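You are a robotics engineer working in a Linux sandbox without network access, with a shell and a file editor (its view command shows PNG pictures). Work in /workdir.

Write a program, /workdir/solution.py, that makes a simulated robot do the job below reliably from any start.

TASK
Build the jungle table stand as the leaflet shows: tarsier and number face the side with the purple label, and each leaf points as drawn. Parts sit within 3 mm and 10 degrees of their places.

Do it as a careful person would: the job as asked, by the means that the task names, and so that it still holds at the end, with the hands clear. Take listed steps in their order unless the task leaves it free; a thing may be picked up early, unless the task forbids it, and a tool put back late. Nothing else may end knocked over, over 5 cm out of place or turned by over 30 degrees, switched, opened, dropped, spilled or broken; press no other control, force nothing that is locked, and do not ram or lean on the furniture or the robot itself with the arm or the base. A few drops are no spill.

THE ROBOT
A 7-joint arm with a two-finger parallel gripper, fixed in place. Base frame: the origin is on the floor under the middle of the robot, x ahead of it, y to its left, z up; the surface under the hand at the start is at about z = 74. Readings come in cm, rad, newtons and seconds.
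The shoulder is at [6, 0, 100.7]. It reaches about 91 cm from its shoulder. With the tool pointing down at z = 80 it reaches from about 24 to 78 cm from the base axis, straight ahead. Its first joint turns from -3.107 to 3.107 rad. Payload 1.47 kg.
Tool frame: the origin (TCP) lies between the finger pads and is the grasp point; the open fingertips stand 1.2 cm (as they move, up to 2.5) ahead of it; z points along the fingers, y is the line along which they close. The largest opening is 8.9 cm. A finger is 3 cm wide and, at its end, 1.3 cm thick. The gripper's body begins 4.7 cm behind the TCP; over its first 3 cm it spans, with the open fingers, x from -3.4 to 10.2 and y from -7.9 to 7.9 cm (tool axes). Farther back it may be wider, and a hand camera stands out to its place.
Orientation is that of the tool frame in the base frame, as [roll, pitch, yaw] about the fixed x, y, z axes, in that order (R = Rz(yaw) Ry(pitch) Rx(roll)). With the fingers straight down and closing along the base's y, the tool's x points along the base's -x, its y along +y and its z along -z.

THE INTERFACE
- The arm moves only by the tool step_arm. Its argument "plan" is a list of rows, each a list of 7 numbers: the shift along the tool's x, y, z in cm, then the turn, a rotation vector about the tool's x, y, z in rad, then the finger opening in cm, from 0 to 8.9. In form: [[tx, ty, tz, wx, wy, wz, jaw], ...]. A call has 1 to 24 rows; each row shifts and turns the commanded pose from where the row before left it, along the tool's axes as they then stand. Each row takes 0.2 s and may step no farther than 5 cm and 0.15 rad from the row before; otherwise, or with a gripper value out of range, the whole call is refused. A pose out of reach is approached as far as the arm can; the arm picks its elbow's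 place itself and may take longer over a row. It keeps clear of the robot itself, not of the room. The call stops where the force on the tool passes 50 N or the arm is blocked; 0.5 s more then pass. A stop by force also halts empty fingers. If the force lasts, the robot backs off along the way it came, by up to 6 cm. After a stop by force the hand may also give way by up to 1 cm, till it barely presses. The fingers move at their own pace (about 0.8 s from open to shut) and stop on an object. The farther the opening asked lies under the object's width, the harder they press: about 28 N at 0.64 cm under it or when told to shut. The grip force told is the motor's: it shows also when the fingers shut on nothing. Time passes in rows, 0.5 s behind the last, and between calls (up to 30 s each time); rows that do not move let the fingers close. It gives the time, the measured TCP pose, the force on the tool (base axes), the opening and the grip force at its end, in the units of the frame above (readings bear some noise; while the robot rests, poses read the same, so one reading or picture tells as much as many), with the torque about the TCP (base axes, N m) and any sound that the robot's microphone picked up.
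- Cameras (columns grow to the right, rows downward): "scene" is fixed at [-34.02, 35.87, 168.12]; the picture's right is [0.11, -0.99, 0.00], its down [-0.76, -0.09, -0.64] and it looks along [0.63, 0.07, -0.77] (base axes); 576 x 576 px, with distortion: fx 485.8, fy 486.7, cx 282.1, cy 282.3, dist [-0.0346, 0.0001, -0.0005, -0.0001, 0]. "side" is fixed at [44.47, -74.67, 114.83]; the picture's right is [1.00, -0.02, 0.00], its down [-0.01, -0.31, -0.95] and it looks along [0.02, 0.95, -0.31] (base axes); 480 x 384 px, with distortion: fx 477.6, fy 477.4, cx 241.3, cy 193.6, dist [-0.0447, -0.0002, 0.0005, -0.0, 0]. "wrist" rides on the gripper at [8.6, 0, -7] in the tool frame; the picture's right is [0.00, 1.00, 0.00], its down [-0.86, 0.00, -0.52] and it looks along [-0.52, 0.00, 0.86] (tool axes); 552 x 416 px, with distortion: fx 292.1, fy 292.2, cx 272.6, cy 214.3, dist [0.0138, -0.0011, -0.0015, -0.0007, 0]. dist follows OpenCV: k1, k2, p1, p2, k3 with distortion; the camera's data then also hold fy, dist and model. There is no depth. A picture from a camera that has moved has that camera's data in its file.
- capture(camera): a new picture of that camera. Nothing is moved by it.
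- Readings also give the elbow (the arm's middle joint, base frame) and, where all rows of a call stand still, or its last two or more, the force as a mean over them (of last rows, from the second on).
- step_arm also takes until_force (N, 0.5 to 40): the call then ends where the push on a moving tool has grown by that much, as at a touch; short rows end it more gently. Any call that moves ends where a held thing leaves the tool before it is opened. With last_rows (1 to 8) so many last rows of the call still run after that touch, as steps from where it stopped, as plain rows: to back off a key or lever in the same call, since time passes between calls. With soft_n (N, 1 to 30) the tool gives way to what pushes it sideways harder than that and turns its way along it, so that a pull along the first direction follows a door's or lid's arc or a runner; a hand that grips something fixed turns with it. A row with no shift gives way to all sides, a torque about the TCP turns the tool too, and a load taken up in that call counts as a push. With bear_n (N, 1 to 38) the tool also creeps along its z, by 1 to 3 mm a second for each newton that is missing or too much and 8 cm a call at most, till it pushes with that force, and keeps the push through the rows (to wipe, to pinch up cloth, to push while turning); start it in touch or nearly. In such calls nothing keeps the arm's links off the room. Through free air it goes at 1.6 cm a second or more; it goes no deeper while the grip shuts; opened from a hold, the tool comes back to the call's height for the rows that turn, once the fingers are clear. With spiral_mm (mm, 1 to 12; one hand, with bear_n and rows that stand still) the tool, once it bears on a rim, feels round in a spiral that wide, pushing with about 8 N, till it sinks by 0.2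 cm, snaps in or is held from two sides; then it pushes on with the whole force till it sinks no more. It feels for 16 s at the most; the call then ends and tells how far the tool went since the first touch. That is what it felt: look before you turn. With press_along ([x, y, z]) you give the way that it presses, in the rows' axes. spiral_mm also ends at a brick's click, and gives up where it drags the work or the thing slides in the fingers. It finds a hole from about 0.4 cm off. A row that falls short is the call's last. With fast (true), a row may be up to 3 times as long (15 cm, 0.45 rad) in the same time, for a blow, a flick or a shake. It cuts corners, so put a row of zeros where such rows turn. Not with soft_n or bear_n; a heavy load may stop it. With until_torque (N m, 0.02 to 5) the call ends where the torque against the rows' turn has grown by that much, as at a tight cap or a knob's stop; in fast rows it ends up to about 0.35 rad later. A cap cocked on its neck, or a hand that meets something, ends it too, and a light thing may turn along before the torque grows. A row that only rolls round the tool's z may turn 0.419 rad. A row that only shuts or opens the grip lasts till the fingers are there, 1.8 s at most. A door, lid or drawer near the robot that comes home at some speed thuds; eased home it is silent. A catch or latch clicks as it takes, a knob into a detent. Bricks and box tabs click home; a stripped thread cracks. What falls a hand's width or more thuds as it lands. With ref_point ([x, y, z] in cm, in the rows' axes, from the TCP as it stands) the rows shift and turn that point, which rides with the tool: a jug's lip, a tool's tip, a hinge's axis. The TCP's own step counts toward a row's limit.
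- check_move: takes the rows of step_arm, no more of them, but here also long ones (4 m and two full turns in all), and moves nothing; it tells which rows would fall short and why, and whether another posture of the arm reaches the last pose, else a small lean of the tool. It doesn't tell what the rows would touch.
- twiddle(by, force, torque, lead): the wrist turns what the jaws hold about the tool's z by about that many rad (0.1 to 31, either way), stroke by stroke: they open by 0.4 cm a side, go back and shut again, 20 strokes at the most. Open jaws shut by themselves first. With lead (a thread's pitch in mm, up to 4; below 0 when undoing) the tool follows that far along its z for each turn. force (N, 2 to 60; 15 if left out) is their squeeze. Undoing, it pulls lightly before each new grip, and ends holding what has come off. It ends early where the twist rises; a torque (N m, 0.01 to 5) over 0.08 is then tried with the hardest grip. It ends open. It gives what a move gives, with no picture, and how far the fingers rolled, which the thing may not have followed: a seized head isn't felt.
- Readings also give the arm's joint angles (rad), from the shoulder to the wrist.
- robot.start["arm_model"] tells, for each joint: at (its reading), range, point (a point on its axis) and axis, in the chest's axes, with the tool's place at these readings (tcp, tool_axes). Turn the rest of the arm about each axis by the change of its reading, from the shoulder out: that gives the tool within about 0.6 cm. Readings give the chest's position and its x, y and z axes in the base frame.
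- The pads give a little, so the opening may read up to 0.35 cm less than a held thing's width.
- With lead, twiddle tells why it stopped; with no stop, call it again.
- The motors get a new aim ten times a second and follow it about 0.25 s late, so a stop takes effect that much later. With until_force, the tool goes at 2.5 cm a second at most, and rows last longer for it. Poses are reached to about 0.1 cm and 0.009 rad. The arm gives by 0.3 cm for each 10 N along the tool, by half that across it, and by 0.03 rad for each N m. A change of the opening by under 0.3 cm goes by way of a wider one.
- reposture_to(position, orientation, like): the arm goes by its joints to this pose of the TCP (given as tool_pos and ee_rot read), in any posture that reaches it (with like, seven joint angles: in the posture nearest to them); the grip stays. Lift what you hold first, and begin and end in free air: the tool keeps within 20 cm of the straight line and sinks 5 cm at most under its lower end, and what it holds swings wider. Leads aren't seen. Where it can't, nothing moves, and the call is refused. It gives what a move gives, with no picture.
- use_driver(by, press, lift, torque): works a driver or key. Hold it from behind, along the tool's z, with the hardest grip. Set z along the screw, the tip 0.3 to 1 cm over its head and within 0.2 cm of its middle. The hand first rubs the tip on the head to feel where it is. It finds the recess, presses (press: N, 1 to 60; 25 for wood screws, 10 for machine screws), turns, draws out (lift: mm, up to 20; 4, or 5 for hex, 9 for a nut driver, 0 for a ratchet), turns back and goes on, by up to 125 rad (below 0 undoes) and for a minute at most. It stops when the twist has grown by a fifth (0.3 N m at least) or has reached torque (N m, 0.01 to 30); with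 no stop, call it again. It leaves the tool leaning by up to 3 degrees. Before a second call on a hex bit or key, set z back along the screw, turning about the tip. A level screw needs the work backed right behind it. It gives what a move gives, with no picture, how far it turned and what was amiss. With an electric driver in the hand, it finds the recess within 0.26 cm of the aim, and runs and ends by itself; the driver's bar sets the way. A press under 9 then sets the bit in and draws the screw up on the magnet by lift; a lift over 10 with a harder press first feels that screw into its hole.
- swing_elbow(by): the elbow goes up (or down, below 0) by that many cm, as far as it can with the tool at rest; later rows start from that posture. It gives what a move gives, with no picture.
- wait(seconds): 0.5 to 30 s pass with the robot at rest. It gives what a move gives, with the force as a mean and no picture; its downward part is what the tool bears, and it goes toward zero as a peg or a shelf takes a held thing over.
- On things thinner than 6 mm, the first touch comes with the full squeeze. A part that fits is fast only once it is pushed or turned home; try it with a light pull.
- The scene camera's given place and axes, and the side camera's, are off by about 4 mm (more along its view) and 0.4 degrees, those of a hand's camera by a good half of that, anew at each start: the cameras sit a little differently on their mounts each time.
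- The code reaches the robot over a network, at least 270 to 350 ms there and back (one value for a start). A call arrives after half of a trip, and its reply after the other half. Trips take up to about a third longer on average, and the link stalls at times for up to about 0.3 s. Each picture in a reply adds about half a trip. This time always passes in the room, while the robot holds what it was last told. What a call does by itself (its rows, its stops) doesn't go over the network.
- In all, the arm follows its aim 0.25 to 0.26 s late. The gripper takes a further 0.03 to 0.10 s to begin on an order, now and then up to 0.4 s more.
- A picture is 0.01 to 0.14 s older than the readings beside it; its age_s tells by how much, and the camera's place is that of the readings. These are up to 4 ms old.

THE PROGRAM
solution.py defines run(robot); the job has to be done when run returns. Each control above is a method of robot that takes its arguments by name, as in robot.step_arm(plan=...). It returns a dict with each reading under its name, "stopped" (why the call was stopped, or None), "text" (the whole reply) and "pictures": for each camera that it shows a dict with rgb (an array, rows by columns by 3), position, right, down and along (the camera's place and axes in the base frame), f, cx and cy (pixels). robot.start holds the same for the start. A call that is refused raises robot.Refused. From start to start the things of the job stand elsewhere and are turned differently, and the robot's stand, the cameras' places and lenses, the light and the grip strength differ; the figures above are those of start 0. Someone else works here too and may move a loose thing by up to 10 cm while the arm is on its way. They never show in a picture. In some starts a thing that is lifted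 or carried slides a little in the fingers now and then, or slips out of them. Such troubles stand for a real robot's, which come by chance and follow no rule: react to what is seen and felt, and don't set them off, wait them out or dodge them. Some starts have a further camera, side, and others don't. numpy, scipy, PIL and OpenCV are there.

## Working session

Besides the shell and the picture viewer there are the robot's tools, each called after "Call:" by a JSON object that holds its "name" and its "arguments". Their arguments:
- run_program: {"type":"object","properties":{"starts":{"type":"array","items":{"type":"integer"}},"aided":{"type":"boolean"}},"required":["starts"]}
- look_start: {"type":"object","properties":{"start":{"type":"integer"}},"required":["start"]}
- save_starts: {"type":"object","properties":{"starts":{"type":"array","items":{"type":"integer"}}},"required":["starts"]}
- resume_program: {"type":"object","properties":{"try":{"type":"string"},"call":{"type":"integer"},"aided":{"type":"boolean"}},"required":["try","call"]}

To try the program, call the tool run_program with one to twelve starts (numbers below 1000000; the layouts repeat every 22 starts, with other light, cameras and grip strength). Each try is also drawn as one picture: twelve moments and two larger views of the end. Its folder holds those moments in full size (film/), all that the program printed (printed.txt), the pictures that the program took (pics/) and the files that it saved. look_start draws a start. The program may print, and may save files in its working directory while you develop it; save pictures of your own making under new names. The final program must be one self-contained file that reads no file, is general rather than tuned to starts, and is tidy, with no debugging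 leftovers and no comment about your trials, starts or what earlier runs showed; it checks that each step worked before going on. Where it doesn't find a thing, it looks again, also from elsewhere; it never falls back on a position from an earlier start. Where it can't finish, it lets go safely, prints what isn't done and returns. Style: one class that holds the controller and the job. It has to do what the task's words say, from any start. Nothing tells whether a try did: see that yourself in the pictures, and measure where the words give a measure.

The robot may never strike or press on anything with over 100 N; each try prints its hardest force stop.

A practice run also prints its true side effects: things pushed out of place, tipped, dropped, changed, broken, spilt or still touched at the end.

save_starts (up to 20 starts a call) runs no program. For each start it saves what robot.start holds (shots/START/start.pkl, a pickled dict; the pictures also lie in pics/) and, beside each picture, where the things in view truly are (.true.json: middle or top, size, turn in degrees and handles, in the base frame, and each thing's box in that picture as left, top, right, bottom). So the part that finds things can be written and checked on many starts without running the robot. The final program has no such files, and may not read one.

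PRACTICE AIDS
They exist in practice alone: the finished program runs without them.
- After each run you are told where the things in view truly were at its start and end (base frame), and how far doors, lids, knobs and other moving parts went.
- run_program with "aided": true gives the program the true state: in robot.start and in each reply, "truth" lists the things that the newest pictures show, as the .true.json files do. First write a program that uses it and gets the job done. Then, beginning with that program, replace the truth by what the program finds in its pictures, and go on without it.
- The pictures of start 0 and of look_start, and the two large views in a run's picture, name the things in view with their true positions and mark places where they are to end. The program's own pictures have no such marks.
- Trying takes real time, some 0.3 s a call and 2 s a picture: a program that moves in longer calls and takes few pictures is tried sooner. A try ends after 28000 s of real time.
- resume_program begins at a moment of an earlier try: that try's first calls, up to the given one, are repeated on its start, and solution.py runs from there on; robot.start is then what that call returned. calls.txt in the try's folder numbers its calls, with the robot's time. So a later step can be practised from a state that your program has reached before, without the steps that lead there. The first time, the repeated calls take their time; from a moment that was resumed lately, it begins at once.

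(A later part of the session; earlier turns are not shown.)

```bash
cd /workdir; cat src/a_geo.py
```

```text
"""Builds the jungle table stand, step by step as its leaflet shows.

Each part is known by its shape and colours. The hand's camera finds it, measures it
on the table and again in the fingers, and checks it once it sits on its peg.
Lengths are in cm and angles in rad; a pose is a 4 x 4 matrix.
"""
from collections import Counter
from functools import lru_cache, partial
from itertools import combinations, permutations, product
from types import SimpleNamespace as Record

import cv2
import numpy as np
from scipy.spatial import ConvexHull, cKDTree
from scipy.spatial.transform import Rotation

# ---------------------------------------------------------------- poses

UP = np.array([0.0, 0.0, 1.0])


def unit(v):
    v = np.asarray(v, float)
    return v / np.maximum(np.linalg.norm(v, axis=-1, keepdims=True), 1e-12)


def wrap(angle, period=2 * np.pi):
    return (angle + period / 2) % period - period / 2


def shift(x=0.0, y=0.0, z=0.0):
    pose = np.eye(4)
    pose[:3, 3] = x, y, z
    return pose


def turn(x=0.0, y=0.0, z=0.0):
    """The pose that turns by a rotation vector."""
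    pose = np.eye(4)
    pose[:3, :3] = cv2.Rodrigues(np.array([x, y, z], float))[0]
    return pose


def inverse(pose):
    back = np.eye(4)
    back[:3, :3] = pose[:3, :3].T
    back[:3, 3] = -pose[:3, :3].T @ pose[:3, 3]
    return back


def carry(pose, points):
    return np.asarray(points, float) @ pose[:3, :3].T + pose[:3, 3]


def rotation_of(pose):
    return Rotation.from_matrix(pose[:3, :3]).as_rotvec()


def heading(pose):
    return np.arctan2(pose[1, 0] - pose[0, 1], pose[0, 0] + pose[1, 1])


def tilt_of(pose):
    return np.arccos(np.clip(pose[2, 2], -1, 1))


def angle_between(one, two):
    return np.linalg.norm(rotation_of(inverse(one) @ two))


def raised(pose, by):
    return shift(z=by) @ pose


def nudge(pose, step, about):
    """The pose, shifted by step[:3] and turned by step[3:] about a point."""
    return shift(*(about + step[:3])) @ turn(*step[3:]) @ shift(*-about) @ pose


# ---------------------------------------------------------------- shapes of the parts

def box(x0, x1, y0, y1, z0, z1):
    return np.array([[x, y, z] for x in (x0, x1) for y in (y0, y1) for z in (z0, z1)], float)


def lathe(*rings, oval=1.0, sides=28):
    """Rings of (radius, height) round the z axis."""
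    a = np.arange(sides) * 2 * np.pi / sides
    return np.vstack([np.c_[r * np.cos(a), oval * r * np.sin(a), np.full(sides, z)] for r, z in rings])


def peg(width, foot, top, bevel, x=0.0, y=0.0):
    a, b = width / 2, width / 2 - bevel
    return np.vstack([box(-a, a, -a, a, foot, top - bevel), box(-b, b, -b, b, foot, top)]) + [x, y, 0]


def rod(start, end, radius, end_radius=None):
    axis = np.subtract(end, start)
    swing = unit(np.cross(UP, axis)) * np.arccos(unit(axis)[2])
    rings = (radius, 0), (end_radius or radius, np.linalg.norm(axis))
    return carry(shift(*start) @ turn(*swing), lathe(*rings, sides=16))


def blade(root, tip, width, thick, belly, full, part=(0.0, 1.0)):
    """A pointed leaf from root to tip, both given as (x, z)."""
    t = np.linspace(*part, 15)
    half = width / 2 * np.sin(np.pi * t ** belly).clip(1e-3) ** full
    dx, dz = np.subtract(tip, root)
    flat = np.vstack([np.c_[t * np.hypot(dx, dz), side * half, np.full(len(t), z)]
                      for side in (-1, 1) for z in (-thick / 2, thick / 2)])
    return carry(shift(root[0], 0, root[1]) @ turn(y=-np.arctan2(dz, dx)), flat)


def mirrored(*solids):
    return [(colour, points * [side, 1, 1]) for colour, points in solids for side in (1, -1)]


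def around(count, *solids):
    return [(colour, carry(turn(z=2 * np.pi * k / count), points)) for colour, points in solids for k in range(count)]


def slab(outline, y0, y1):
    """A plate, mirrored about x = 0, from (x, z) points."""
    return np.array([[side * x, y, z] for x, z in outline for side in (1, -1) for y in (y0, y1)], float)


#SHAPES


def build(solids):
    """Turns convex solids into what is needed to draw them and to find their edges."""
    pieces, samples = [], []
    for colour, points in solids:
        hull = ConvexHull(points)
        corners = points[hull.vertices]
        middle = (corners.max(0) + corners.min(0)) / 2
        pieces.append(Record(colour=colour, corners=corners, middle=middle,
                             radius=np.linalg.norm(corners - middle, axis=1).max(),
                             planes=np.unique(hull.equations.round(6), axis=0)))
        for face, others in enumerate(hull.neighbors):
            for k, other in enumerate(others):
                one, two = hull.equations[[face, other], :3]
                if other < face or one @ two > 0.99999:
                    continue
                a, b = points[np.delete(hull.simplices[face], k)]
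                length = np.linalg.norm(b - a)
                count = max(1, round(length / 0.22))
                samples += [[*(a + (b - a) * (i + 0.5) / count), *((b - a) / length), *one, *two,
                             length / count, len(pieces) - 1] for i in range(count)]
    samples = np.array(samples)
    corners = np.vstack([p.corners for p in pieces])
    middle = (corners.max(0) + corners.min(0)) / 2
    return Record(pieces=pieces, corners=corners, middle=middle,
                  radius=np.linalg.norm(corners - middle, axis=1).max(),
                  point=samples[:, :3], along=samples[:, 3:6], one=samples[:, 6:9], two=samples[:, 9:12],
                  length=samples[:, 12], piece=samples[:, 13].astype(int))


@lru_cache(None)
def shape_of(kind):
    return build(SHAPES['plinth'][1:] if kind == 'pegs' else SHAPES[kind])


@lru_cache(None)
def skin_of(kind):
    """Points all over the surface of a part."""
    spacing = 0.8 if kind == 'plinth' else 0.4
    points = []
    for _, solid in SHAPES[kind]:
        for a, b, c in solid[ConvexHull(solid).simplices]:
            count = int(max(np.linalg.norm([b - a, c - a, c - b], axis=1)) / spacing) + 1
            i, j = np.triu_indices(count + 1)
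            points.append(a + np.outer(i, b - a) / count + np.outer(j - i, c - a) / count)
    points = np.vstack(points)
    points = points[np.argsort(-np.linalg.norm(points - shape_of(kind).middle, axis=1))]
    return points[np.unique(np.round(points / spacing), axis=0, return_index=True)[1]]


# How many times in a full turn each part looks the same.
FOLD = {'cane': 4, 'stump': 4, 'crown': 4, 'flower': 6, 'sign': 2, 'ear': 1, 'head': 1, 'body': 1, 'leaf': 1}


def spins(count, fold=1):
    return [turn(z=2 * np.pi * k / count / fold) for k in range(count)]


def grounded(kind, pose, level):
    return raised(pose, level - carry(pose, shape_of(kind).corners)[:, 2].min())


@lru_cache(None)
def leans_of(kind, lying):
    """The ways in which a part may stand, and if asked also lie, on a level surface."""
    downs = [-UP, turn(y=-0.36)[:3, :3] @ -UP] if kind == 'leaf' else [-UP]
    if lying:
        solids = [points for _, points in SHAPES[kind]]
        centre = np.average([points.mean(0) for points in solids], 0, [ConvexHull(p).volume for p in solids])
        planes = ConvexHull(np.vstack(solids)).equations
        height = -(planes[:, :3] @ centre + planes[:, 3])
        overhang = ((centre + planes[:, :3] * height[:, None]) @ planes[:, :3].T + planes[:, 3]).max(1)
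        for k in np.argsort(height):
            twins = np.array([carry(spin, planes[k, :3]) for spin in spins(FOLD[kind])])
            if overhang[k] < 0.03 and (twins @ np.transpose(downs)).max() < 0.88:
                downs.append(planes[k, :3])
    return [turn(*unit(np.cross(down, -UP) + [1e-9, 0, 0]) * np.arccos(np.clip(-down[2], -1, 1))) for down in downs]


@lru_cache(None)
def rests_of(kind, lying):
    """All those ways, turned to every side, on the level z = 0."""
    upright = spins({'leaf': 18, 'flower': 1, 'cane': 1, 'stump': 1}.get(kind, 12 // FOLD[kind]), FOLD[kind])
    return [grounded(kind, spin @ lean, 0) for lean in leans_of(kind, lying)
            for spin in (upright if tilt_of(lean) < 0.4 else spins(14))]
```

```bash
cd /workdir; cat src/b_vis.py
```

```text
# ---------------------------------------------------------------- pictures

#COLOURS
NAMES = list(COLOURS)
TINT = np.array([COLOURS[name][:2] for name in NAMES])
SPREAD = np.array([COLOURS[name][2:4] for name in NAMES])
HAND = len(NAMES)
OPPONENTS = np.array([[1.0, -1.0, 0.0], [0.5, 0.5, -1.0], [0.17, 0.17, 0.17]], np.float32).T


def tint(rgb):
    """Red against green and yellow against blue, whatever the brightness."""
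    return rgb @ OPPONENTS[:, :2] / (rgb.sum(-1, keepdims=True) + 10)


def unlikeness(tints, colour):
    """By how many spreads the tints differ from a colour, along it and across it."""
    way = unit(TINT[colour])
    off = tints - TINT[colour]
    along = off[..., 0] * way[..., 0] + off[..., 1] * way[..., 1]
    across = off[..., 1] * way[..., 0] - off[..., 0] * way[..., 1]
    return np.hypot(along / SPREAD[colour, 0], across / SPREAD[colour, 1])


def camera_pose(picture):
    axes = np.array([picture['right'], picture['down'], picture['along']], float).T
    return shift(*picture['position']) @ turn(*Rotation.from_matrix(axes).as_rotvec())


def make_view(picture, pose, white):
    return Record(rgb=picture['rgb'].astype(np.float32) / np.float32(white), pose=pose, hand=[], likeness=None,
                  focal=np.array([picture['f'], picture.get('fy', picture['f'])], float),
                  centre=np.array([picture['cx'], picture['cy']], float),
                  lens=np.array(picture.get('dist', np.zeros(5)), float))


def project(view, points):
    """Pixels and depths of points."""
    local = (points - view.pose[:3, 3]) @ view.pose[:3, :3]
    depth = local[..., 2]
    x, y = np.moveaxis(local[..., :2] / np.maximum(depth, 0.5)[..., None], -1, 0).clip(-3, 3)
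    k1, k2, p1, p2, k3 = view.lens
    r = np.minimum(x * x + y * y, 3)
    bulge = 1 + r * (k1 + r * (k2 + r * k3))
    bent = np.stack([x * bulge + 2 * p1 * x * y + p2 * (r + 2 * x * x),
                     y * bulge + 2 * p2 * x * y + p1 * (r + 2 * y * y)], -1)
    return bent * view.focal + view.centre, depth


def sight_lines(view, pixels):
    bent = (np.asarray(pixels, float).reshape(-1, 1, 2) - view.centre) / view.focal
    flat = cv2.undistortPoints(bent, np.eye(3), view.lens).reshape(-1, 2)
    return unit(np.c_[flat, np.ones(len(flat))] @ view.pose[:3, :3].T)


def on_level(view, pixels, z):
    lines = sight_lines(view, pixels)
    return view.pose[:3, 3] + lines * ((z - view.pose[2, 3]) / np.minimum(lines[:, 2:], -1e-3))


def in_frame(view, pixels, margin):
    size = np.array(view.rgb.shape[1::-1])
    return ((pixels >= margin) & (pixels <= size - 1 - margin)).all(-1)


def pick_pixels(image, pixels):
    pixels = pixels.astype(np.float32)
    return cv2.remap(image, pixels[..., 0], pixels[..., 1], cv2.INTER_LINEAR, borderMode=cv2.BORDER_REPLICATE)


# ---------------------------------------------------------------- fitting a shape to its edges

def first_hits(eye, lines, things):
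    """For each sight line the depth, colour, normal, thing and piece that it meets first."""
    count = len(lines)
    hit = Record(depth=np.full(count, np.inf), colour=np.full(count, -1), normal=np.zeros((count, 3)),
                 thing=np.full(count, -1), piece=np.full(count, -1))
    for t, (shape, pose) in enumerate(things):
        start, ways = carry(inverse(pose), eye), lines @ pose[:3, :3]

        def passing(ball):
            to = ball.middle - start
            return np.flatnonzero(to @ to - (ways @ to) ** 2 < ball.radius ** 2)

        for p, piece in enumerate(shape.pieces if len(passing(shape)) else []):
            near = passing(piece)
            slope = ways[near] @ piece.planes[:, :3].T + 1e-12
            reach = -(piece.planes[:, :3] @ start + piece.planes[:, 3]) / slope
            entry = np.where(slope < 0, reach, -np.inf)
            face = entry.argmax(1)
            depth = entry[np.arange(len(near)), face]
            met = (depth > 0) & (depth < np.where(slope > 0, reach, np.inf).min(1)) & (depth < hit.depth[near])
            rows = near[met]
            hit.depth[rows], hit.thing[rows], hit.piece[rows] = depth[met], t, p
            hit.colour[rows] = NAMES.index(piece.colour) if piece.colour in COLOURS else HAND
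            hit.normal[rows] = piece.planes[face[met], :3] @ pose[:3, :3].T
    return hit


def outline(shape, pose, view, others=()):
    """The edge points of a shape that a view should show, with the colours on both sides."""
    eye = view.pose[:3, 3]
    sight = unit(shape.point - carry(inverse(pose), eye))
    one, two = (sight * shape.one).sum(1), (sight * shape.two).sum(1)
    rim = one * two < 0
    crease = (one < -0.15) & (two < -0.15) & ((shape.one * shape.two).sum(1) < 0.6)
    index = np.flatnonzero(rim | crease)
    out = unit(np.cross(sight[index], shape.along[index]))
    out *= np.where((out * (shape.one + shape.two)[index]).sum(1) < 0, -1, 1)[:, None]
    point, out = carry(pose, shape.point[index]), out @ pose[:3, :3].T
    count = len(index)
    lines = unit(np.vstack([point - 0.04 * out, point + 0.1 * out]) - eye)
    hit = first_hits(eye, lines, [(shape, pose), *others, *view.hand])
    inner, outer = slice(0, count), slice(count, None)
    behind = hit.depth[outer] - np.linalg.norm(point - eye, axis=1)
    bent = (hit.normal[inner] * hit.normal[outer]).sum(1) < 0.7
    marked = (hit.colour[inner] != hit.colour[outer]) | (behind > 0.6) | bent
    pixel, depth = project(view, point)
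    keep = ((hit.thing[inner] == 0) & (hit.piece[inner] == shape.piece[index]) & marked & (behind > -0.45)
            & (hit.colour[outer] != HAND) & in_frame(view, pixel, 5) & (depth > 3))
    span = shape.length[index] * np.linalg.norm(np.cross(sight[index], shape.along[index]), axis=1)
    return Record(index=index[keep], local=shape.point[index[keep]], out=(out @ pose[:3, :3])[keep],
                  inner=hit.colour[inner][keep], outer=hit.colour[outer][keep],
                  weight=np.minimum(span * view.focal[0] / depth.clip(3) / 4, 1)[keep])


def find_edges(line, pose, view, reach):
    """How many pixels outside each outline point its edge lies, and how clearly it shows."""
    point = carry(pose, line.local)
    pixel, depth = project(view, point)
    local = (point - view.pose[:3, 3]) @ view.pose[:3, :3]
    out = line.out @ pose[:3, :3].T
    pull = out * (view.focal[0] / depth.clip(1))[:, None]
    normal = unit((out @ view.pose[:3, :2]))
    stretch = np.linalg.norm(np.c_[normal, -(normal * local[:, :2]).sum(1) / depth.clip(1)], axis=1)
    offsets = np.arange(-reach - 2.5, reach + 2.51, 0.5)
    across = normal[:, ::-1] * [1, -1]
    profile = sum(pick_pixels(view.rgb, (pixel + side * across)[:, None] + offsets[:, None] * normal[:, None])
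                  for side in (-1, 0, 1)) / 3
    inside = (profile[:, :-10] + profile[:, 1:-9] + profile[:, 2:-8]) / 3
    outside = (profile[:, 10:] + profile[:, 9:-1] + profile[:, 8:-2]) / 3
    slope = np.linalg.norm((profile[:, 2:] - profile[:, :-2]) @ OPPONENTS, axis=2)
    slope = (slope[:, :-2] + 2 * slope[:, 1:-1] + slope[:, 2:]) / 4
    before, here, after = slope[:, 2:-4], slope[:, 3:-3], slope[:, 4:-2]
    first, second = tint(inside), tint(outside)
    contrast = (np.linalg.norm(first - second, axis=2) / 0.12
                + np.abs(np.log((inside.sum(2) + 10) / (outside.sum(2) + 10))) / 0.9)
    own = 1 / (1 + (unlikeness(first, line.inner[:, None]) / 3.5) ** 4)
    known = (line.outer >= 0)[:, None]
    other = np.where(known, 1 / (1 + (unlikeness(second, line.outer.clip(0)[:, None]) / 3.5) ** 4),
                     1 - 0.6 / (1 + (unlikeness(second, line.inner[:, None]) / 2.5) ** 4))
    clear = np.tanh(contrast) * own * (0.3 + 0.7 * other) * ((here >= before) & (here > after))
    best = (clear * np.exp(-0.5 * (offsets[5:-5] / (0.8 * reach)) ** 2)).argmax(1)
    rows = np.arange(len(best))
    before, here, after = before[rows, best], here[rows, best], after[rows, best]
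    fine = ((before - after) / np.minimum(before - 2 * here + after, -1e-6) / 4).clip(-0.3, 0.3)
    return Record(point=point, pull=pull * stretch[:, None], off=offsets[5:-5][best] + fine,
                  clear=clear[rows, best], weight=line.weight)


def motion_rows(edges, about):
    """How the edge points move in the picture for a small shift and turn about a point."""
    return np.c_[edges.pull, np.cross(edges.point - about, edges.pull)]


def trust(edges, rest, reach):
    return edges.weight * edges.clear / (1 + (rest / (0.3 * reach)) ** 2) / 0.7 ** 2


def fit(shape, pose, views, give, others=(), reaches=(6, 4, 3, 2, 2), anchor=None):
    """Moves a pose till the shape's outline lies on the edges in all views.

    give holds how far it may well be from the anchor: three shifts and three turns, in base axes.
    """
    anchor = pose if anchor is None else anchor
    stiff = 1 / np.square(give)
    for count, reach in enumerate(reaches):
        if count % 2 == 0:
            lines = [(outline(shape, pose, view, others), view) for view in views]
        found = [find_edges(line, pose, view, reach) for line, view in lines if len(line.index)]
        if not found:
            return Record(pose=pose, match=0.0, seen=0.0, doubt=np.array(give, float))
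        edges = Record(**{key: np.concatenate([vars(e)[key] for e in found]) for key in vars(found[0])})
        about = pose[:3, 3]
        rows = motion_rows(edges, about)
        drift = np.r_[about - anchor[:3, 3], rotation_of(pose @ inverse(anchor))]
        step = np.zeros(6)
        for scale in (2 * reach, reach, reach):
            weight = trust(edges, edges.off - rows @ step, scale)
            normal = rows.T * weight @ rows + np.diag(stiff)
            step = np.linalg.solve(normal, rows.T @ (weight * edges.off) - stiff * drift)
        pose = nudge(pose, step, about)
    close = edges.clear / (1 + ((edges.off - rows @ step) / 0.9) ** 4)
    return Record(pose=pose, match=close @ edges.weight / edges.weight.sum(), seen=edges.weight.sum(),
                  doubt=np.sqrt(np.diag(np.linalg.inv(normal))))


def fit_mount(shape, pose, views):
    """How the camera really sits on the hand, from views of one level thing from many sides."""
    stiff = 1 / np.square([3, 3, 1, 0.3, 0.3, 0.4, 0.005, 0.005, 0.005])
    given = [view.pose for view in views]
    mount = np.zeros(6)
    for reach in (8, 6, 4, 3, 2, 2):
        normal, pull = np.diag(stiff), -stiff * np.r_[0, 0, 0, mount]
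        for view in views:
            line = outline(shape, pose, view)
            if len(line.index):
                edges = find_edges(line, pose, view, reach)
                own = -motion_rows(edges, view.pose[:3, 3]).reshape(-1, 3) @ view.pose[:3, :3]
                rows = np.c_[motion_rows(edges, pose[:3, 3])[:, [0, 1, 5]], own.reshape(-1, 6)]
                weight = trust(edges, edges.off, 1.5 * reach)
                normal, pull = normal + rows.T * weight @ rows, pull + rows.T @ (weight * edges.off)
        step = np.linalg.solve(normal, pull)
        pose, mount = shift(*step[:2]) @ pose @ turn(z=step[2]), mount + step[3:]
        for view, place in zip(views, given):
            view.pose = place @ shift(*mount[:3]) @ turn(*mount[3:])
    return shift(*mount[:3]) @ turn(*mount[3:]), pose
```

```bash
cd /workdir; cat src/c_find.py
```

```text
# ---------------------------------------------------------------- finding things

TABLE, TABLE_DEPTH = 74.0, 69.0
LEAFLET = 43.0, 32.0
CELLS = np.stack(np.meshgrid(np.arange(-30.0, 110), np.arange(-100.0, 110), TABLE, indexing='ij'), -1)[:, :, 0]


def white_of(views):
    """The colour of the light, from the grey table."""
    rgb = np.vstack([view.rgb[::4, ::4].reshape(-1, 3) for view in views])
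    rgb = rgb[(rgb.sum(1) > 200) & (rgb.max(1) < 245)]
    tints, centre = tint(rgb), np.array([0.02, 0.06])
    for width in (0.06, 0.04, 0.025, 0.015):
        near = np.linalg.norm(tints - centre, axis=1) < width
        centre = np.median(tints[near], 0)
    return np.median(rgb[near] / rgb[near].mean(1, keepdims=True), 0)


def find_leaflet(views):
    """Points on the face of the leaning leaflet, and the cells of the table behind it, from its print."""
    sift = cv2.SIFT_create(contrastThreshold=0.03)
    marks = []
    for view in views:
        grey = view.rgb.mean(2)
        keys, codes = sift.detectAndCompute((grey * 230 / np.percentile(grey, 99)).clip(0, 255).astype(np.uint8), None)
        if len(keys) > 10:
            marks.append((view.pose[:3, 3], sight_lines(view, [key.pt for key in keys]), codes))
    points = [np.zeros((0, 3))]
    for (eye, lines, codes), (eye2, lines2, codes2) in combinations(marks, 2):
        if 8 < np.linalg.norm(eye2 - eye) < 45:
            pairs = [(a.queryIdx, a.trainIdx) for a, b in cv2.BFMatcher().knnMatch(codes, codes2, k=2)
                     if a.distance < 0.85 * b.distance]
            first, second = np.array(pairs, int).reshape(-1, 2).T
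            across = np.cross(lines[first], lines2[second])
            depth = (np.cross(eye2 - eye, lines2[second]) * across).sum(1) / ((across ** 2).sum(1) + 1e-9)
            meet = (np.abs(unit(across) @ (eye2 - eye)) < 0.5) & (depth > 10)
            points.append((eye + lines[first] * depth[:, None])[meet])
    points = np.vstack(points)
    points = points[(points[:, 2] > TABLE + 1.5) & (points[:, 2] < TABLE + 30)]
    if len(points) < 20:
        return None
    best = np.zeros(len(points), bool)
    for trio in points[np.random.default_rng(0).integers(len(points), size=(1500, 3))]:
        normal = unit(np.cross(trio[1] - trio[0], trio[2] - trio[0]))
        if 0.25 < abs(normal[2]) < 0.65:
            best = max(best, np.abs((points - trio[0]) @ normal) < 0.4, key=np.sum)
    if best.sum() < 15:
        return None
    middle = points[best].mean(0)
    normal = np.linalg.svd(points[best] - middle, full_matrices=False)[2][2]
    back = -normal * np.sign(normal[2])
    along = unit(np.cross(back, UP))
    pose = np.eye(4)
    pose[:3] = np.c_[along, back, np.cross(along, back), middle]
    spots = np.sort((points[best] - middle) @ along)
    spots = max((spots[(spots >= first) & (spots < first + LEAFLET[0])] for first in spots), key=len)
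    pose = pose @ shift((spots[0] + spots[-1]) / 2, 0, (TABLE - middle[2]) / pose[2, 2])
    half = max(LEAFLET[0] - 1.5 - (spots[-1] - spots[0]) / 2, LEAFLET[0] / 2)
    x, z = np.meshgrid(np.linspace(-half, half, 30), np.linspace(0, LEAFLET[1], 20))
    x_cell, y_cell, _ = np.moveaxis(carry(inverse(pose), CELLS), -1, 0)
    return Record(skin=carry(pose, np.c_[x.ravel(), np.full(x.size, -0.5), z.ravel()]),
                  shade=(np.abs(x_cell) < half) & (y_cell > 0))


def cell_value(grid, points):
    """What a map of the table holds at points."""
    x, y = np.moveaxis(np.round(points[..., :2] - CELLS[0, 0, :2]).astype(int), -1, 0)
    return grid[x.clip(0, grid.shape[0] - 1), y.clip(0, grid.shape[1] - 1)]


def map_table(views):
    """Maps of where the table top is and where it is bare, and points on the wall behind it."""
    seen, grey, blue = np.zeros((3, *CELLS.shape[:2]))
    for view in views:
        pixels, depth = project(view, CELLS)
        eye = view.pose[:3, 3]
        free = first_hits(eye, unit(CELLS - eye).reshape(-1, 3), view.hand).thing.reshape(seen.shape) < 0
        shown = free & in_frame(view, pixels, 2) & (depth > 5)
        rgb = pick_pixels(cv2.GaussianBlur(view.rgb, (0, 0), 1.5), pixels)
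        tints, lit = tint(rgb), rgb.mean(2) > 35
        seen += shown
        grey += shown * np.where(lit, np.linalg.norm(tints - [0.005, 0.015], axis=2) < 0.045, 0.3)
        blue += shown & lit & (tints[..., 1] < -0.04) & (np.abs(tints[..., 0] + 0.04) < 0.05)
    flat = cv2.morphologyEx(np.uint8(grey + blue > 0.55 * seen), cv2.MORPH_OPEN, np.ones((5, 5), np.uint8))
    _, labels, boxes, _ = cv2.connectedComponentsWithStats(flat)
    hull = cv2.convexHull(cv2.findNonZero(np.uint8(labels == 1 + boxes[1:, 4].argmax())))
    top = cv2.fillConvexPoly(np.zeros_like(flat), hull, 1) > 0
    corners = cv2.approxPolyDP(hull, 2, True)[:, 0, ::-1] + CELLS[0, 0, :2]
    a, b = max(zip(corners, np.roll(corners, 1, 0)),
               key=lambda side: np.linalg.norm(side[1] - side[0]) - np.linalg.norm(side[0] + side[1]))
    along = unit(np.r_[b - a, 0])
    foot = np.r_[a, 0] - along * (along[:2] @ a)
    wall = [foot + unit(foot) * TABLE_DEPTH + along * x + UP * z for x in range(-75, 76, 3) for z in range(75, 135, 3)]
    return Record(top=top, bare=top & (grey > 0.55 * seen) & (blue < 0.3 * seen), wall=np.array(wall))


FAMILIES = {('leaf', 'cane', 'sprout'): ('cane', 'leaf', 'crown'), ('red',): ('flower',), ('gold',): ('sign',),
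            ('fur', 'bark'): ('stump', 'body', 'head', 'ear')}
BRIGHT = [NAMES.index(name) for family in FAMILIES for name in family]


def likeness(view):
    """For each colour, a picture of how well each pixel has it. The last is for plain background."""
    if view.likeness is None:
        tints = tint(cv2.GaussianBlur(view.rgb, (0, 0), 0.6))
        strength = np.linalg.norm(tints, axis=2)
        maps = [(strength / np.linalg.norm(TINT[colour]) * 5 - 1.4).clip(name == 'marble', 1)
                / (1 + (unlikeness(tints, colour) / 2.6) ** 4) for colour, name in enumerate(NAMES)]
        view.likeness = np.float32([*maps, 1 - np.max([maps[colour] for colour in BRIGHT], 0)])
    return view.likeness


def stencil(shape, pose, view, others=(), step=1):
    """The colour that a shape should show at each pixel round it, and the rim of background there."""
    corners = project(view, carry(pose, shape.corners))[0]
    low, high = corners.min(0).astype(int) - 4 * step, corners.max(0).astype(int) + 5 * step
    pixels = np.stack(np.meshgrid(np.arange(low[0], high[0], step), np.arange(low[1], high[1], step)), -1)
    hit = first_hits(view.pose[:3, 3], sight_lines(view, pixels), [(shape, pose), *others])
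    own = (hit.thing == 0).reshape(pixels.shape[:2])
    grown = [cv2.dilate(np.uint8(own), np.ones((size, size), np.uint8)) > 0 for size in (3, 7)]
    labels = np.where(own, hit.colour.reshape(own.shape), -1)
    labels[grown[1] & ~grown[0] & (hit.thing < 0).reshape(own.shape)] = len(NAMES)
    return pixels, labels


def in_sight(shape, pose, view):
    pixel, depth = project(view, carry(pose, shape.middle))
    return 6 < depth < 70 and in_frame(view, pixel, 0)


def agreement(shape, pose, views, others=()):
    """How well the views show the shape's colours with background round it (0 to 1), and how much of it."""
    sums = np.full((2, 2), [0, 1e-6])
    area = 0.0
    for view in views:
        if in_sight(shape, pose, view):
            scale = project(view, carry(pose, shape.middle))[1] / view.focal[0]
            step = int(shape.radius / scale / 20) + 1
            pixels, labels = stencil(shape, pose, view, [*others, *view.hand], step)
            shown = (labels >= 0) & in_frame(view, pixels, 0)
            (x, y), labels = pixels[shown].T, labels[shown]
            values = likeness(view)[labels, y, x]
            for row, which in enumerate((labels < len(NAMES), labels == len(NAMES))):
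                sums[row] += step ** 2 * np.array([values[which].sum(), which.sum()])
            area = max(area, (labels < len(NAMES)).sum() * (step * scale) ** 2)
    inside, rim = sums[:, 0] / sums[:, 1]
    return Record(inside=inside, score=inside * (0.6 + 0.4 * rim), area=area)


def blobs(view, colours, table, least, most, known=()):
    """The patches of these colours over the table that no known thing explains."""
    mask = np.uint8(likeness(view)[[NAMES.index(colour) for colour in colours]].max(0) > 0.45)
    for shape, pose in known:
        for piece in shape.pieces if project(view, carry(pose, shape.corners))[1].min() > 2 else []:
            if piece.colour != 'marble':
                hull = cv2.convexHull(np.int32(project(view, carry(pose, piece.corners))[0]))
                cv2.polylines(cv2.fillConvexPoly(mask, hull, 0), [hull], True, 0, 5)
    y, x = np.nonzero(mask)
    if len(x):
        hidden = first_hits(view.pose[:3, 3], sight_lines(view, np.c_[x, y]), view.hand).thing >= 0
        mask[y, x] = cell_value(table.top, on_level(view, np.c_[x, y], TABLE)) & ~hidden
    mask = cv2.morphologyEx(mask, cv2.MORPH_CLOSE, np.ones((3, 3), np.uint8))
    _, _, boxes, middles = cv2.connectedComponentsWithStats(mask)
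    points = on_level(view, middles[1:], TABLE + 2) if len(boxes) > 1 else np.zeros((0, 3))
    scales = np.linalg.norm(points - view.pose[:3, 3], axis=1) / view.focal[0]
    return [Record(pixel=pixel, point=point, scale=scale, span=sizes[2:4].max(), area=sizes[4] * scale ** 2)
            for pixel, point, scale, sizes in zip(middles[1:], points, scales, boxes[1:])
            if least < sizes[4] * scale ** 2 < most and scale < 0.22]


def try_poses(kind, rests, view, blob, floor):
    """The best places in a patch of colour for a part, resting in each of the given ways."""
    shape = shape_of(kind)
    step = int(shape.radius / blob.scale / 14) + 1
    slack = int(blob.span * 0.45 / step) + 2
    found = []
    for rest in rests:
        middle = carry(rest, shape.middle)
        level = floor + middle[2]
        pose = shift(*on_level(view, blob.pixel, level)[0] - middle) @ rest
        pixels, labels = stencil(shape, pose, view, step=step)
        x, y = (pixels[0, 0, k] + step * np.arange(-slack, labels.shape[1 - k] + slack) for k in (0, 1))
        window = np.ix_(y.clip(0, view.rgb.shape[0] - 1), x.clip(0, view.rgb.shape[1] - 1))
        shown = np.float32(in_frame(view, np.stack(np.meshgrid(x, y), -1), 0))
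        sums = {label: cv2.matchTemplate(likeness(view)[label][window] * shown, np.float32(labels == label), cv2.TM_CCORR)
                for label in np.unique(labels[labels >= 0])}
        rim = sums.pop(len(NAMES)) / (labels == len(NAMES)).sum()
        score = sum(sums.values()) / ((labels >= 0) & (labels < len(NAMES))).sum() * (0.4 + 0.6 * rim)
        best = np.array(np.unravel_index(score.argmax(), score.shape)[::-1])
        place = on_level(view, blob.pixel + (best - slack) * step, level)[0]
        found.append(Record(kind=kind, score=score.max(), pose=shift(*place - middle) @ rest))
    return found


def levelled(pose):
    return shift(*pose[:2, 3], TABLE) @ turn(z=heading(pose))


def find_plinth(views, table):
    """The plinth's pose, from the pattern of its five brass pegs."""
    shape = shape_of('plinth')
    pegs = np.array([piece.middle[:2] for piece in shape.pieces[1:]]) @ [1, 1j]
    guesses = []
    for view in views:
        spots = [blob.pixel for blob in blobs(view, ('brass', 'gold'), table, 0.1, 3.5)]
        spots = on_level(view, spots, TABLE + 3.1)[:, :2] @ [1, 1j] if spots else []
        for (a, b), (i, j) in product(permutations(spots, 2), combinations(range(5), 2)):
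            if abs(abs(b - a) - abs(pegs[j] - pegs[i])) < 0.5 and abs(b - a) > 7:
                spin = np.exp(1j * np.angle((b - a) / (pegs[j] - pegs[i])))
                origin = (a + b - spin * (pegs[i] + pegs[j])) / 2
                gaps = np.abs((origin + spin * pegs)[:, None] - spots).min(1)
                guesses.append((np.exp(-(gaps / 0.7) ** 2).sum(),
                                shift(origin.real, origin.imag, TABLE) @ turn(z=np.angle(spin))))
    tried = []
    for votes, pose in sorted(guesses, key=lambda guess: -guess[0]):
        if votes > 2.3 and len(tried) < 5 and all(np.abs(pose - other.start).max() > 0.8 for other in tried):
            near = [view for view in views if in_sight(shape, pose, view)]
            result = fit(shape, pose, near, [0.5, 0.5, 0.3, 0.005, 0.005, 0.05])
            tried.append(Record(start=pose, pose=result.pose,
                                score=result.match * agreement(shape_of('pegs'), result.pose, near).score))
    best = max(tried, key=lambda guess: guess.score, default=None)
    return levelled(best.pose) if best and best.score > 0.08 else None


def find_shifted(shape, pose, views):
    """The pose, up to a hand's width from the given one, at which the views show a shape's coloured pieces."""
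    pieces = [piece for piece in shape.pieces if piece.colour != 'marble']
    colours = [NAMES.index(piece.colour) for piece in pieces]
    steps = np.arange(-12, 12.1, 0.4)
    poses = np.array([shift(x, y) for x, y in product(steps, steps)])[:, None] @ pose
    poses = (poses @ np.array([turn(z=angle) for angle in np.arange(-0.5, 0.51, 0.1)])).reshape(-1, 4, 4)
    points = np.einsum('nij,kj->nki', poses[:, :3], [[*piece.middle, 1] for piece in pieces])
    score = 0
    for view in views:
        pixels = project(view, points)[0]
        x, y = np.moveaxis(np.where(in_frame(view, pixels, 0)[..., None], pixels, 0).round().astype(int), -1, 0)
        score += likeness(view)[colours, y, x].sum(1)
    return poses[score.argmax()]


def refine(kind, pose, views, others=()):
    """Fits a loose part to the views, and scores it by its colours and its edges."""
    shape = shape_of(kind)
    near = [view for view in views if in_sight(shape, pose, view)]
    lean = 0.2 if kind == 'leaf' or tilt_of(pose) > 0.05 else 0.03
    result = fit(shape, pose, near, [0.7, 0.7, 0.3, lean, lean, 0.3], others, reaches=(8, 6, 4, 3, 2, 2))
    seen = agreement(shape, result.pose, near, others)
    return Record(kind=kind, pose=result.pose, area=seen.area,
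                  score=seen.score * min(1, 0.2 + 1.3 * result.match) * min(1, seen.area / 1.5))


def red_share(pose, views, others):
    """How much more red the views show where an ear has its red face than where it would have it, turned round."""
    shares = []
    for guess in (pose, pose @ turn(z=np.pi)):
        values = [np.zeros(0)]
        for view in views:
            if in_sight(shape_of('ear'), guess, view):
                pixels, labels = stencil(shape_of('ear'), guess, view, [*others, *view.hand])
                x, y = pixels[(labels == NAMES.index('red')) & in_frame(view, pixels, 0)].T
                values.append(2 * likeness(view)[NAMES.index('red'), y, x] - 1)
        values = np.concatenate(values)
        shares.append(values.sum() / (len(values) + 150))
    return shares[0] - shares[1]


def middle_of(thing):
    return carry(thing.pose, shape_of(thing.kind).middle)


def apart(one, two):
    return np.linalg.norm((middle_of(one) - middle_of(two))[:2])


def solids_of(things):
    return [(shape_of(thing.kind), thing.pose) for thing in things]


def find_parts(views, table, kinds, known, lying, near=None):
    """What may be parts of these kinds beside the known things: the best first, and no two in one place."""
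    sure, unsure = [], []
    for view, (colours, family) in product(views, FAMILIES.items()):
        for blob in blobs(view, colours, table, 0.9, 60, solids_of(known + sure)) if set(family) & set(kinds) else []:
            spot = on_level(view, blob.pixel, TABLE + 3.5)[0]
            if near is not None and np.linalg.norm((spot - near)[:2]) > 13:
                continue
            on_plinth = any(thing.kind == 'plinth' and (np.abs(carry(inverse(thing.pose), spot)[:2]) < [11, 5.5]).all()
                            for thing in known)
            floors = [TABLE + 0.25, TABLE + 2.2] if lying and on_plinth else [TABLE + 0.25]
            guesses = [guess for kind, floor in product(family, floors)
                       if kind in kinds and blob.area > 0.22 * shape_of(kind).radius ** 2
                       for guess in try_poses(kind, rests_of(kind, lying), view, blob, floor) if guess.score > 0.35]
            guesses = sorted(guesses, key=lambda guess: -guess.score)[:8 if lying else 3]
            tried = [refine(guess.kind, guess.pose, views, solids_of(known + sure)) for guess in guesses]
            if tried:
                best = max(tried, key=lambda guess: guess.score)
                (sure if best.score > 0.62 else unsure).append(best)
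    found = []
    for guess in sorted(sure + unsure, key=lambda guess: -guess.score):
        if (guess.score > 0.3 and cell_value(table.top, middle_of(guess))
                and all(apart(guess, other) > 2 for other in known + found if other.kind != 'plinth')):
            found.append(guess)
    return found
```

```bash
cd /workdir; cat src/d_plan.py
```

```text
# ---------------------------------------------------------------- room for the hand and the arm

SHOULDER = np.array([6.0, 0.0, 100.7])
UPPER_ARM, FOREARM, STRETCH = 29.8, 35.1, 64.6
WIDE = 8.9
FINGERS_DOWN = turn(x=np.pi)
CAMERA = shift(8.6, 0, -7) @ turn(y=-0.5435) @ turn(z=np.pi / 2)


def fingertip(gap):
    """How far the fingers reach beyond the tool's origin."""
    return np.sqrt(5.5 ** 2 - (gap / 2 - 0.85) ** 2) - 3


@lru_cache(None)
def hand_boxes(gap):
    """The hand as boxes in the tool frame, each by two far corners. The first six are the fingers."""
    tip, y = fingertip(gap), gap / 2
    finger = np.array([[[-1.55, y, tip - 2.5], [1.55, y + 1.35, tip]],
                       [[-1.55, y, tip - 4.6], [1.55, y + 2.0, tip - 2.5]],
                       [[-1.9, y - 0.3, -10], [1.9, y + 3.5, tip - 4.6]]])
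    return np.vstack([finger, np.sort(finger * [1, -1, 1], axis=1),
                      [[[-3.5, -3.9, -15], [3.5, 3.9, -4.7]], [[6.3, -2.7, -11.5], [11.5, 2.7, -5.2]],
                       [[3.0, -2.0, -15], [9.0, 2.0, -9]], [[-4.8, -4.8, -30], [4.8, 4.8, -13]]]])


@lru_cache(None)
def finger_shape(gap):
    return build([('hand', box(*corners.T.ravel())) for corners in hand_boxes(gap)[:6]])


def lowest(tools, boxes):
    """How low each box of the hand comes at these tool poses."""
    slopes = tools[..., None, None, 2, :3]
    return (boxes * slopes).min(-2).sum(-1) + tools[..., None, 2, 3]


def bearing(point):
    return np.arctan2(point[1] - SHOULDER[1], point[0] - SHOULDER[0])


def to_polar(pose):
    """A tool pose as bearing, distance, height, two leans and its roll from the bearing."""
    way = bearing(pose[:3, 3])
    local = turn(z=-way) @ pose
    lean = unit(np.cross(-UP, local[:3, 2])) * np.arccos(np.clip(-local[2, 2], -1, 1))
    roll = heading(turn(*-lean) @ local @ FINGERS_DOWN)
    return np.array([way, np.linalg.norm((pose[:3, 3] - SHOULDER)[:2]), pose[2, 3], *lean[:2], roll])


def from_polar(way, distance, height, lean_x, lean_y, roll):
    return (shift(*SHOULDER[:2], height) @ turn(z=way) @ shift(distance)
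            @ turn(lean_x, lean_y) @ turn(z=roll) @ FINGERS_DOWN)


def arm_for(tools):
    """Where elbow and wrist are, from the shoulder, with the elbow up; and whether the arm can stand so."""
    def dot(a, b):
        return (a * b).sum(-1, keepdims=True)

    side, axis, place = tools[..., :3, 0], tools[..., :3, 2], tools[..., :3, 3] - SHOULDER
    back = place - 24.7 * axis
    sideways = unit(np.cross(UP, back))
    out = level = unit(np.cross(axis, sideways))
    for _ in range(2):
        wrist = back - 7.6 * out
        span = np.sqrt(dot(wrist, wrist))
        ahead = ((UPPER_ARM ** 2 - FOREARM ** 2 + span ** 2) / (2 * span)).clip(-UPPER_ARM, UPPER_ARM)
        elbow = unit(wrist) * ahead + unit(np.cross(wrist, sideways)) * np.sqrt(UPPER_ARM ** 2 - ahead ** 2)
        across = unit(wrist - elbow) - axis * dot(unit(wrist - elbow), axis)
        out = unit(across + level * (0.4 - dot(across, level)).clip(0))
    roll = np.arccos(np.minimum(dot(side, out), dot(side, level)).clip(-1, 1))[..., 0]
    nearest = np.min([np.linalg.norm(point[..., :2], axis=-1) for point in (place - 3 * side, place + 11 * side, back)], 0)
    span = span[..., 0]
    return Record(elbow=elbow, wrist=wrist, back=back, span=span, roll=roll,
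                  can=(span > 19) & (span < STRETCH) & (roll < 2.8) & (nearest > 15))


def joints_for(pose):
    """Roughly the joint angles, with the elbow up, for a tool that leans straight outward."""
    arm = arm_for(pose)
    way, _, _, _, lean, roll = to_polar(pose)
    links = carry(turn(z=-way), [arm.elbow, arm.wrist - arm.elbow])
    upper, fore = np.arctan2(links[:, 0], links[:, 2])
    return np.array([way, upper - 0.177, 0, fore - upper + 0.4, 0, np.pi - fore - 0.223 + lean, -roll])


def within_reach(pose):
    """The pose, drawn in toward the shoulder if the arm would not reach it."""
    wrist = arm_for(pose).wrist
    excess = np.linalg.norm(wrist[:2]) - np.sqrt(max((STRETCH + 0.1) ** 2 - wrist[2] ** 2, 0))
    return shift(*-unit(wrist[:2]) * max(excess, 0)) @ pose


def arc(start, goal, pace):
    """Poses on an arc round the shoulder, along which the wrist never rolls through its stop."""
    here = to_polar(start)
    change = to_polar(goal) - here
    length = np.linalg.norm([change[0] * (here[1] + max(change[1], 0)), change[1], change[2]])
    angle = abs(change[0] + change[5]) + np.linalg.norm(change[3:5]) + abs(change[0]) / 2
    count = int(max(length / pace, angle / 0.14)) + 1
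    return [within_reach(from_polar(*here + change * (k + 1) / count)) for k in range(count)]


def rows_for(start, poses, jaw, pace):
    """Rows of step_arm that lead through the poses in straight lines."""
    rows = []
    for goal in poses:
        change = np.r_[(goal - start)[:3, 3], rotation_of(goal @ inverse(start))]
        count = int(max(np.linalg.norm(change[:3]) / pace, np.linalg.norm(change[3:]) / 0.145)) + 1
        for _ in range(count):
            end = nudge(start, change / count, start[:3, 3])
            step = inverse(start) @ end
            rows.append(Record(numbers=np.r_[step[:3, 3], rotation_of(step), jaw].tolist(), end=end))
            start = end
    return rows


def clearance(tool, boxes, cloud):
    """How near the hand or the forearm comes to any of the points."""
    local = carry(inverse(tool), cloud)
    local = local[(np.abs(local - [1, 0, -10]) < [15, 12, 24]).all(1)]
    outside = np.maximum(boxes[:, :1] - local, local - boxes[:, 1:]).clip(0)
    least = np.sqrt((outside ** 2).sum(2).min(initial=16))
    arm = arm_for(tool)
    high = cloud[cloud[:, 2] > SHOULDER[2] + min(arm.wrist[2], arm.back[2]) - 11] - SHOULDER
    for start, end in ((arm.elbow, arm.wrist), (arm.wrist, arm.back)):
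        share = ((high - start) @ (end - start) / np.sum((end - start) ** 2)).clip(0, 1)
        least = min(least, np.linalg.norm(high - start - np.outer(share, end - start), axis=1).min(initial=20) - 7.5)
    return least


def headroom(tool, boxes, cloud):
    """The least clearance on the way straight up from a pose."""
    return min(clearance(within_reach(raised(tool, lift)), boxes, cloud) for lift in (0, 2, 4.5, 8, 13))


def lookouts(point, near, floor):
    """Tool poses that have the point in the middle of the picture, with their costs and directions of view."""
    poses, costs = [], []
    for lean, roll, back in product(np.radians([0, 20, 40, 55, 70]), np.radians(range(-150, 151, 30)), (0, 3, 6, 10, 15, 21)):
        turned = turn(z=bearing(point)) @ turn(y=-lean) @ turn(z=roll) @ FINGERS_DOWN
        poses.append(shift(*point - carry(turned @ CAMERA, UP * (near + back))) @ turned)
        costs.append(lean + 0.12 * back + 0.12 * abs(roll))
    poses, costs = np.array(poses), np.array(costs)
    arm, sights = arm_for(poses), (poses @ CAMERA)[:, :3, 2]
    can = arm.can & (arm.span < STRETCH - 1.5) & (lowest(poses, hand_boxes(WIDE)).min(1) > floor)
    return poses[can], (costs + 4 * (sights[:, 2] + 0.88).clip(0) + 2 * (-sights[:, 2] - 0.88).clip(0))[can], sights[can]


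# ---------------------------------------------------------------- grips

def hold(height, width, depth, axes, cost=0.0, span=0.0, y=0.0):
    """A place to grip: its height on the part's axis, its width, how far past it the tips should go,
    the headings of the closing line in degrees, and how far it spreads to both sides."""
    return Record(place=shift(0, y, height), width=width, depth=depth, axes=np.radians(axes), cost=cost, span=span)


# The places where the fingers square a part up as they close.
SQUARE, FACES, SIDES = range(0, 360, 90), (90, 270), (0, 180)
HOLDS = {
    'plinth': [hold(3.0, 0.95, 0.6, SQUARE, y=1.2)],
    'cane': [hold(6.5, 1.0, 1.15, SQUARE)],
    'stump': [hold(3.15, 1.0, 0.65, SQUARE)],
    'body': [hold(4.95, 1.0, 0.65, SQUARE)],
    'head': [hold(4.55, 0.6, 0.42, FACES, 0, 1.3), hold(2.2, 5.7, 1.0, SIDES, 3)],
    'ear': [hold(1.5, 1.25, 0.7, FACES)],
    'flower': [hold(2.1, 2.8, 0.9, range(30, 360, 60))],
    'leaf': [hold(0.65, 2.7, 0.5, FACES), hold(0.65, 2.7, 0.5, (70, 110, 250, 290), 1)],
    'sign': [hold(5.6, 0.8, 1.0, FACES), hold(5.3, 4.8, 0.8, SIDES, 3)],
    'crown': [hold(5.0, 3.7, 1.2, range(45, 360, 90))],
}


def grip_set(rows):
    """Grips as arrays, from rows of (the tool's pose on the part, width, cost)."""
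    poses, widths, costs = (np.array(column) for column in zip(*rows))
    return Record(pose=poses, width=widths, cost=costs, boxes=np.array([hand_boxes(opening(w)) for w in widths]))


def opening(width):
    return round(min(width + 1.2, WIDE), 1)


@lru_cache(None)
def fine_rows(kind):
    """The grips on a standing part's holds in which the fingers touch it nowhere else."""
    rows = []
    for place in HOLDS[kind]:
        for axis, pitch in product(place.axes, np.radians(range(-70, 71, 10))):
            frame = place.place @ turn(z=axis + np.pi / 2) @ FINGERS_DOWN @ turn(y=pitch)
            x, y, z = carry(inverse(frame), skin_of(kind)).T
            for aside in (0.0,) if place.span else (0.0, -0.55, 0.55, -1.1, 1.1):
                in_the_way = (np.abs(y) > place.width / 2 + 0.08) & (np.abs(x - aside) < 1.7)
                deepest = min(place.depth, z[in_the_way].min(initial=9) - 0.12, z.min() + 6.5)
                for depth in np.arange(deepest, 0.2 + place.span * abs(np.sin(pitch)), -0.25):
                    cost = place.cost + 0.6 * abs(aside) + 2 * (1 - depth / place.depth) + 1.5 * abs(pitch)
                    rows.append((frame @ shift(aside, 0, depth - fingertip(place.width)), place.width, cost))
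    return rows


def rough_rows(part):
    """Grips on a part, however it lies, between two of its places that face each other on a level line."""
    skin, middle = carry(part.pose, skin_of(part.kind)), middle_of(part)
    lead = part.pose[:2, 2 if tilt_of(part.pose) > 0.7 else 0]
    pace, rows = shape_of(part.kind).radius / 6, []
    for way in np.arctan2(lead[1], lead[0]) + np.radians(range(0, 180, 15)):
        level = shift(*middle) @ turn(z=way) @ FINGERS_DOWN
        x, y, z = carry(inverse(level), skin).T
        thick = np.where(np.hypot(x - x[:, None], z - z[:, None]) < 0.4, np.abs(y - y[:, None]), 0).max(1)
        for pitch in np.radians(range(-70, 71, 10)):
            frame = level @ turn(y=pitch)
            x, y, z = carry(inverse(frame), skin).T
            aside, tip = (grid.reshape(-1, 1) for grid in np.meshgrid(
                np.arange(x.min() - 1, x.max() + 1, pace), np.arange(z.min() + 0.5, z.min() + 6.5, min(pace, 0.4))))
            clear = tip * np.cos(pitch) - aside * np.sin(pitch) + 1.55 * abs(np.sin(pitch)) < middle[2] - skin[:, 2].min()
            aside, tip = aside[clear, None], tip[clear, None]
            covered = [(np.abs(x - lift * np.sin(pitch) - aside) < 1.8) & (z + lift * np.cos(pitch) < tip + 0.2)
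                       for lift in (0, 1.5, 3, 5)]
            low, high = np.where(covered[0], y, 9).min(1), np.where(covered[0], y, -9).max(1)
            width, centre = high - low, (high + low) / 2
            swept = np.where(np.any(covered, 0), np.abs(y - centre[:, None]), 0).max(1)
            firm = np.minimum(1.55 - np.abs(x - aside), tip - z).clip(max=1.2) - 0.15 * np.hypot(x, z)
            firm = np.where(thick > width[:, None] - 0.17, firm, -9).max(1)
            good = np.flatnonzero((firm > 0.15) & (width > 0.7) & (width < 7.5) & (swept < width / 2 + 0.3))
            for k, flip in product(good, spins(2)):
                grip = frame @ shift(aside[k, 0], centre[k], tip[k, 0] - fingertip(width[k])) @ flip
                rows.append((inverse(part.pose) @ grip, width[k], 3.4 - 2 * firm[k] + 0.1 * width[k]))
    return rows


def judge(grips, pose, floor, cloud):
    """What each grip costs on a part at this pose: a quick share for all, and a slow one on demand."""
    tools = pose @ grips.pose
    arm, above = arm_for(tools), arm_for(raised(tools, 4))
    low = lowest(tools, grips.boxes) - floor
    tips, rest = low[:, [0, 3]].min(1), low[:, [2, 5, 6, 7, 8, 9]].min(1)
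    lean = np.arccos(np.clip(-tools[:, 2, 2], -1, 1))
    can = arm.can & above.can & (tips > 0.1) & (rest > 1.6) & (lean < 1.35)
    cost = (lean ** 2 + 0.8 * (1 - tips).clip(0) + 0.15 * (above.span - 60).clip(0) + 0.1 * arm.roll
            + 1.5 * (arm.roll - 2.4).clip(0))
    near = cloud[np.linalg.norm((cloud - pose[:3, 3])[:, :2], axis=1) < 45]

    @lru_cache(None)
    def crowding(k):
        if clearance(tools[k], grips.boxes[k], near) < 0.25:
            return np.inf
        least = headroom(tools[k], grips.boxes[k], near)
        return 1.5 * max(1.6 - least, 0) ** 2 if least > 0.25 else np.inf

    return Record(pose=pose, cost=np.where(can, cost, np.inf), crowding=crowding)


ANYWHERE = Record(pose=None, cost=0, crowding=lambda k: 0)


def best_grip(grips, source, goals, limit=np.inf):
    """The cheapest grip that suits both the place where a part is and one of the places to go to."""
    costs = np.array([grips.cost + source.cost + goal.cost for goal in goals] or [grips.cost + np.inf]).T
    best = None
    for k in np.argsort(costs.min(1))[:4000]:
        if costs[k].min() >= limit:
            break
        for g in np.argsort(costs[k])[:8]:
            cost = costs[k, g] + source.crowding(k)
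            if cost < limit and cost + goals[g].crowding(k) < limit:
                limit = cost + goals[g].crowding(k)
                best = Record(pose=grips.pose[k], width=grips.width[k], cost=limit, goal=goals[g].pose)
    return best
```

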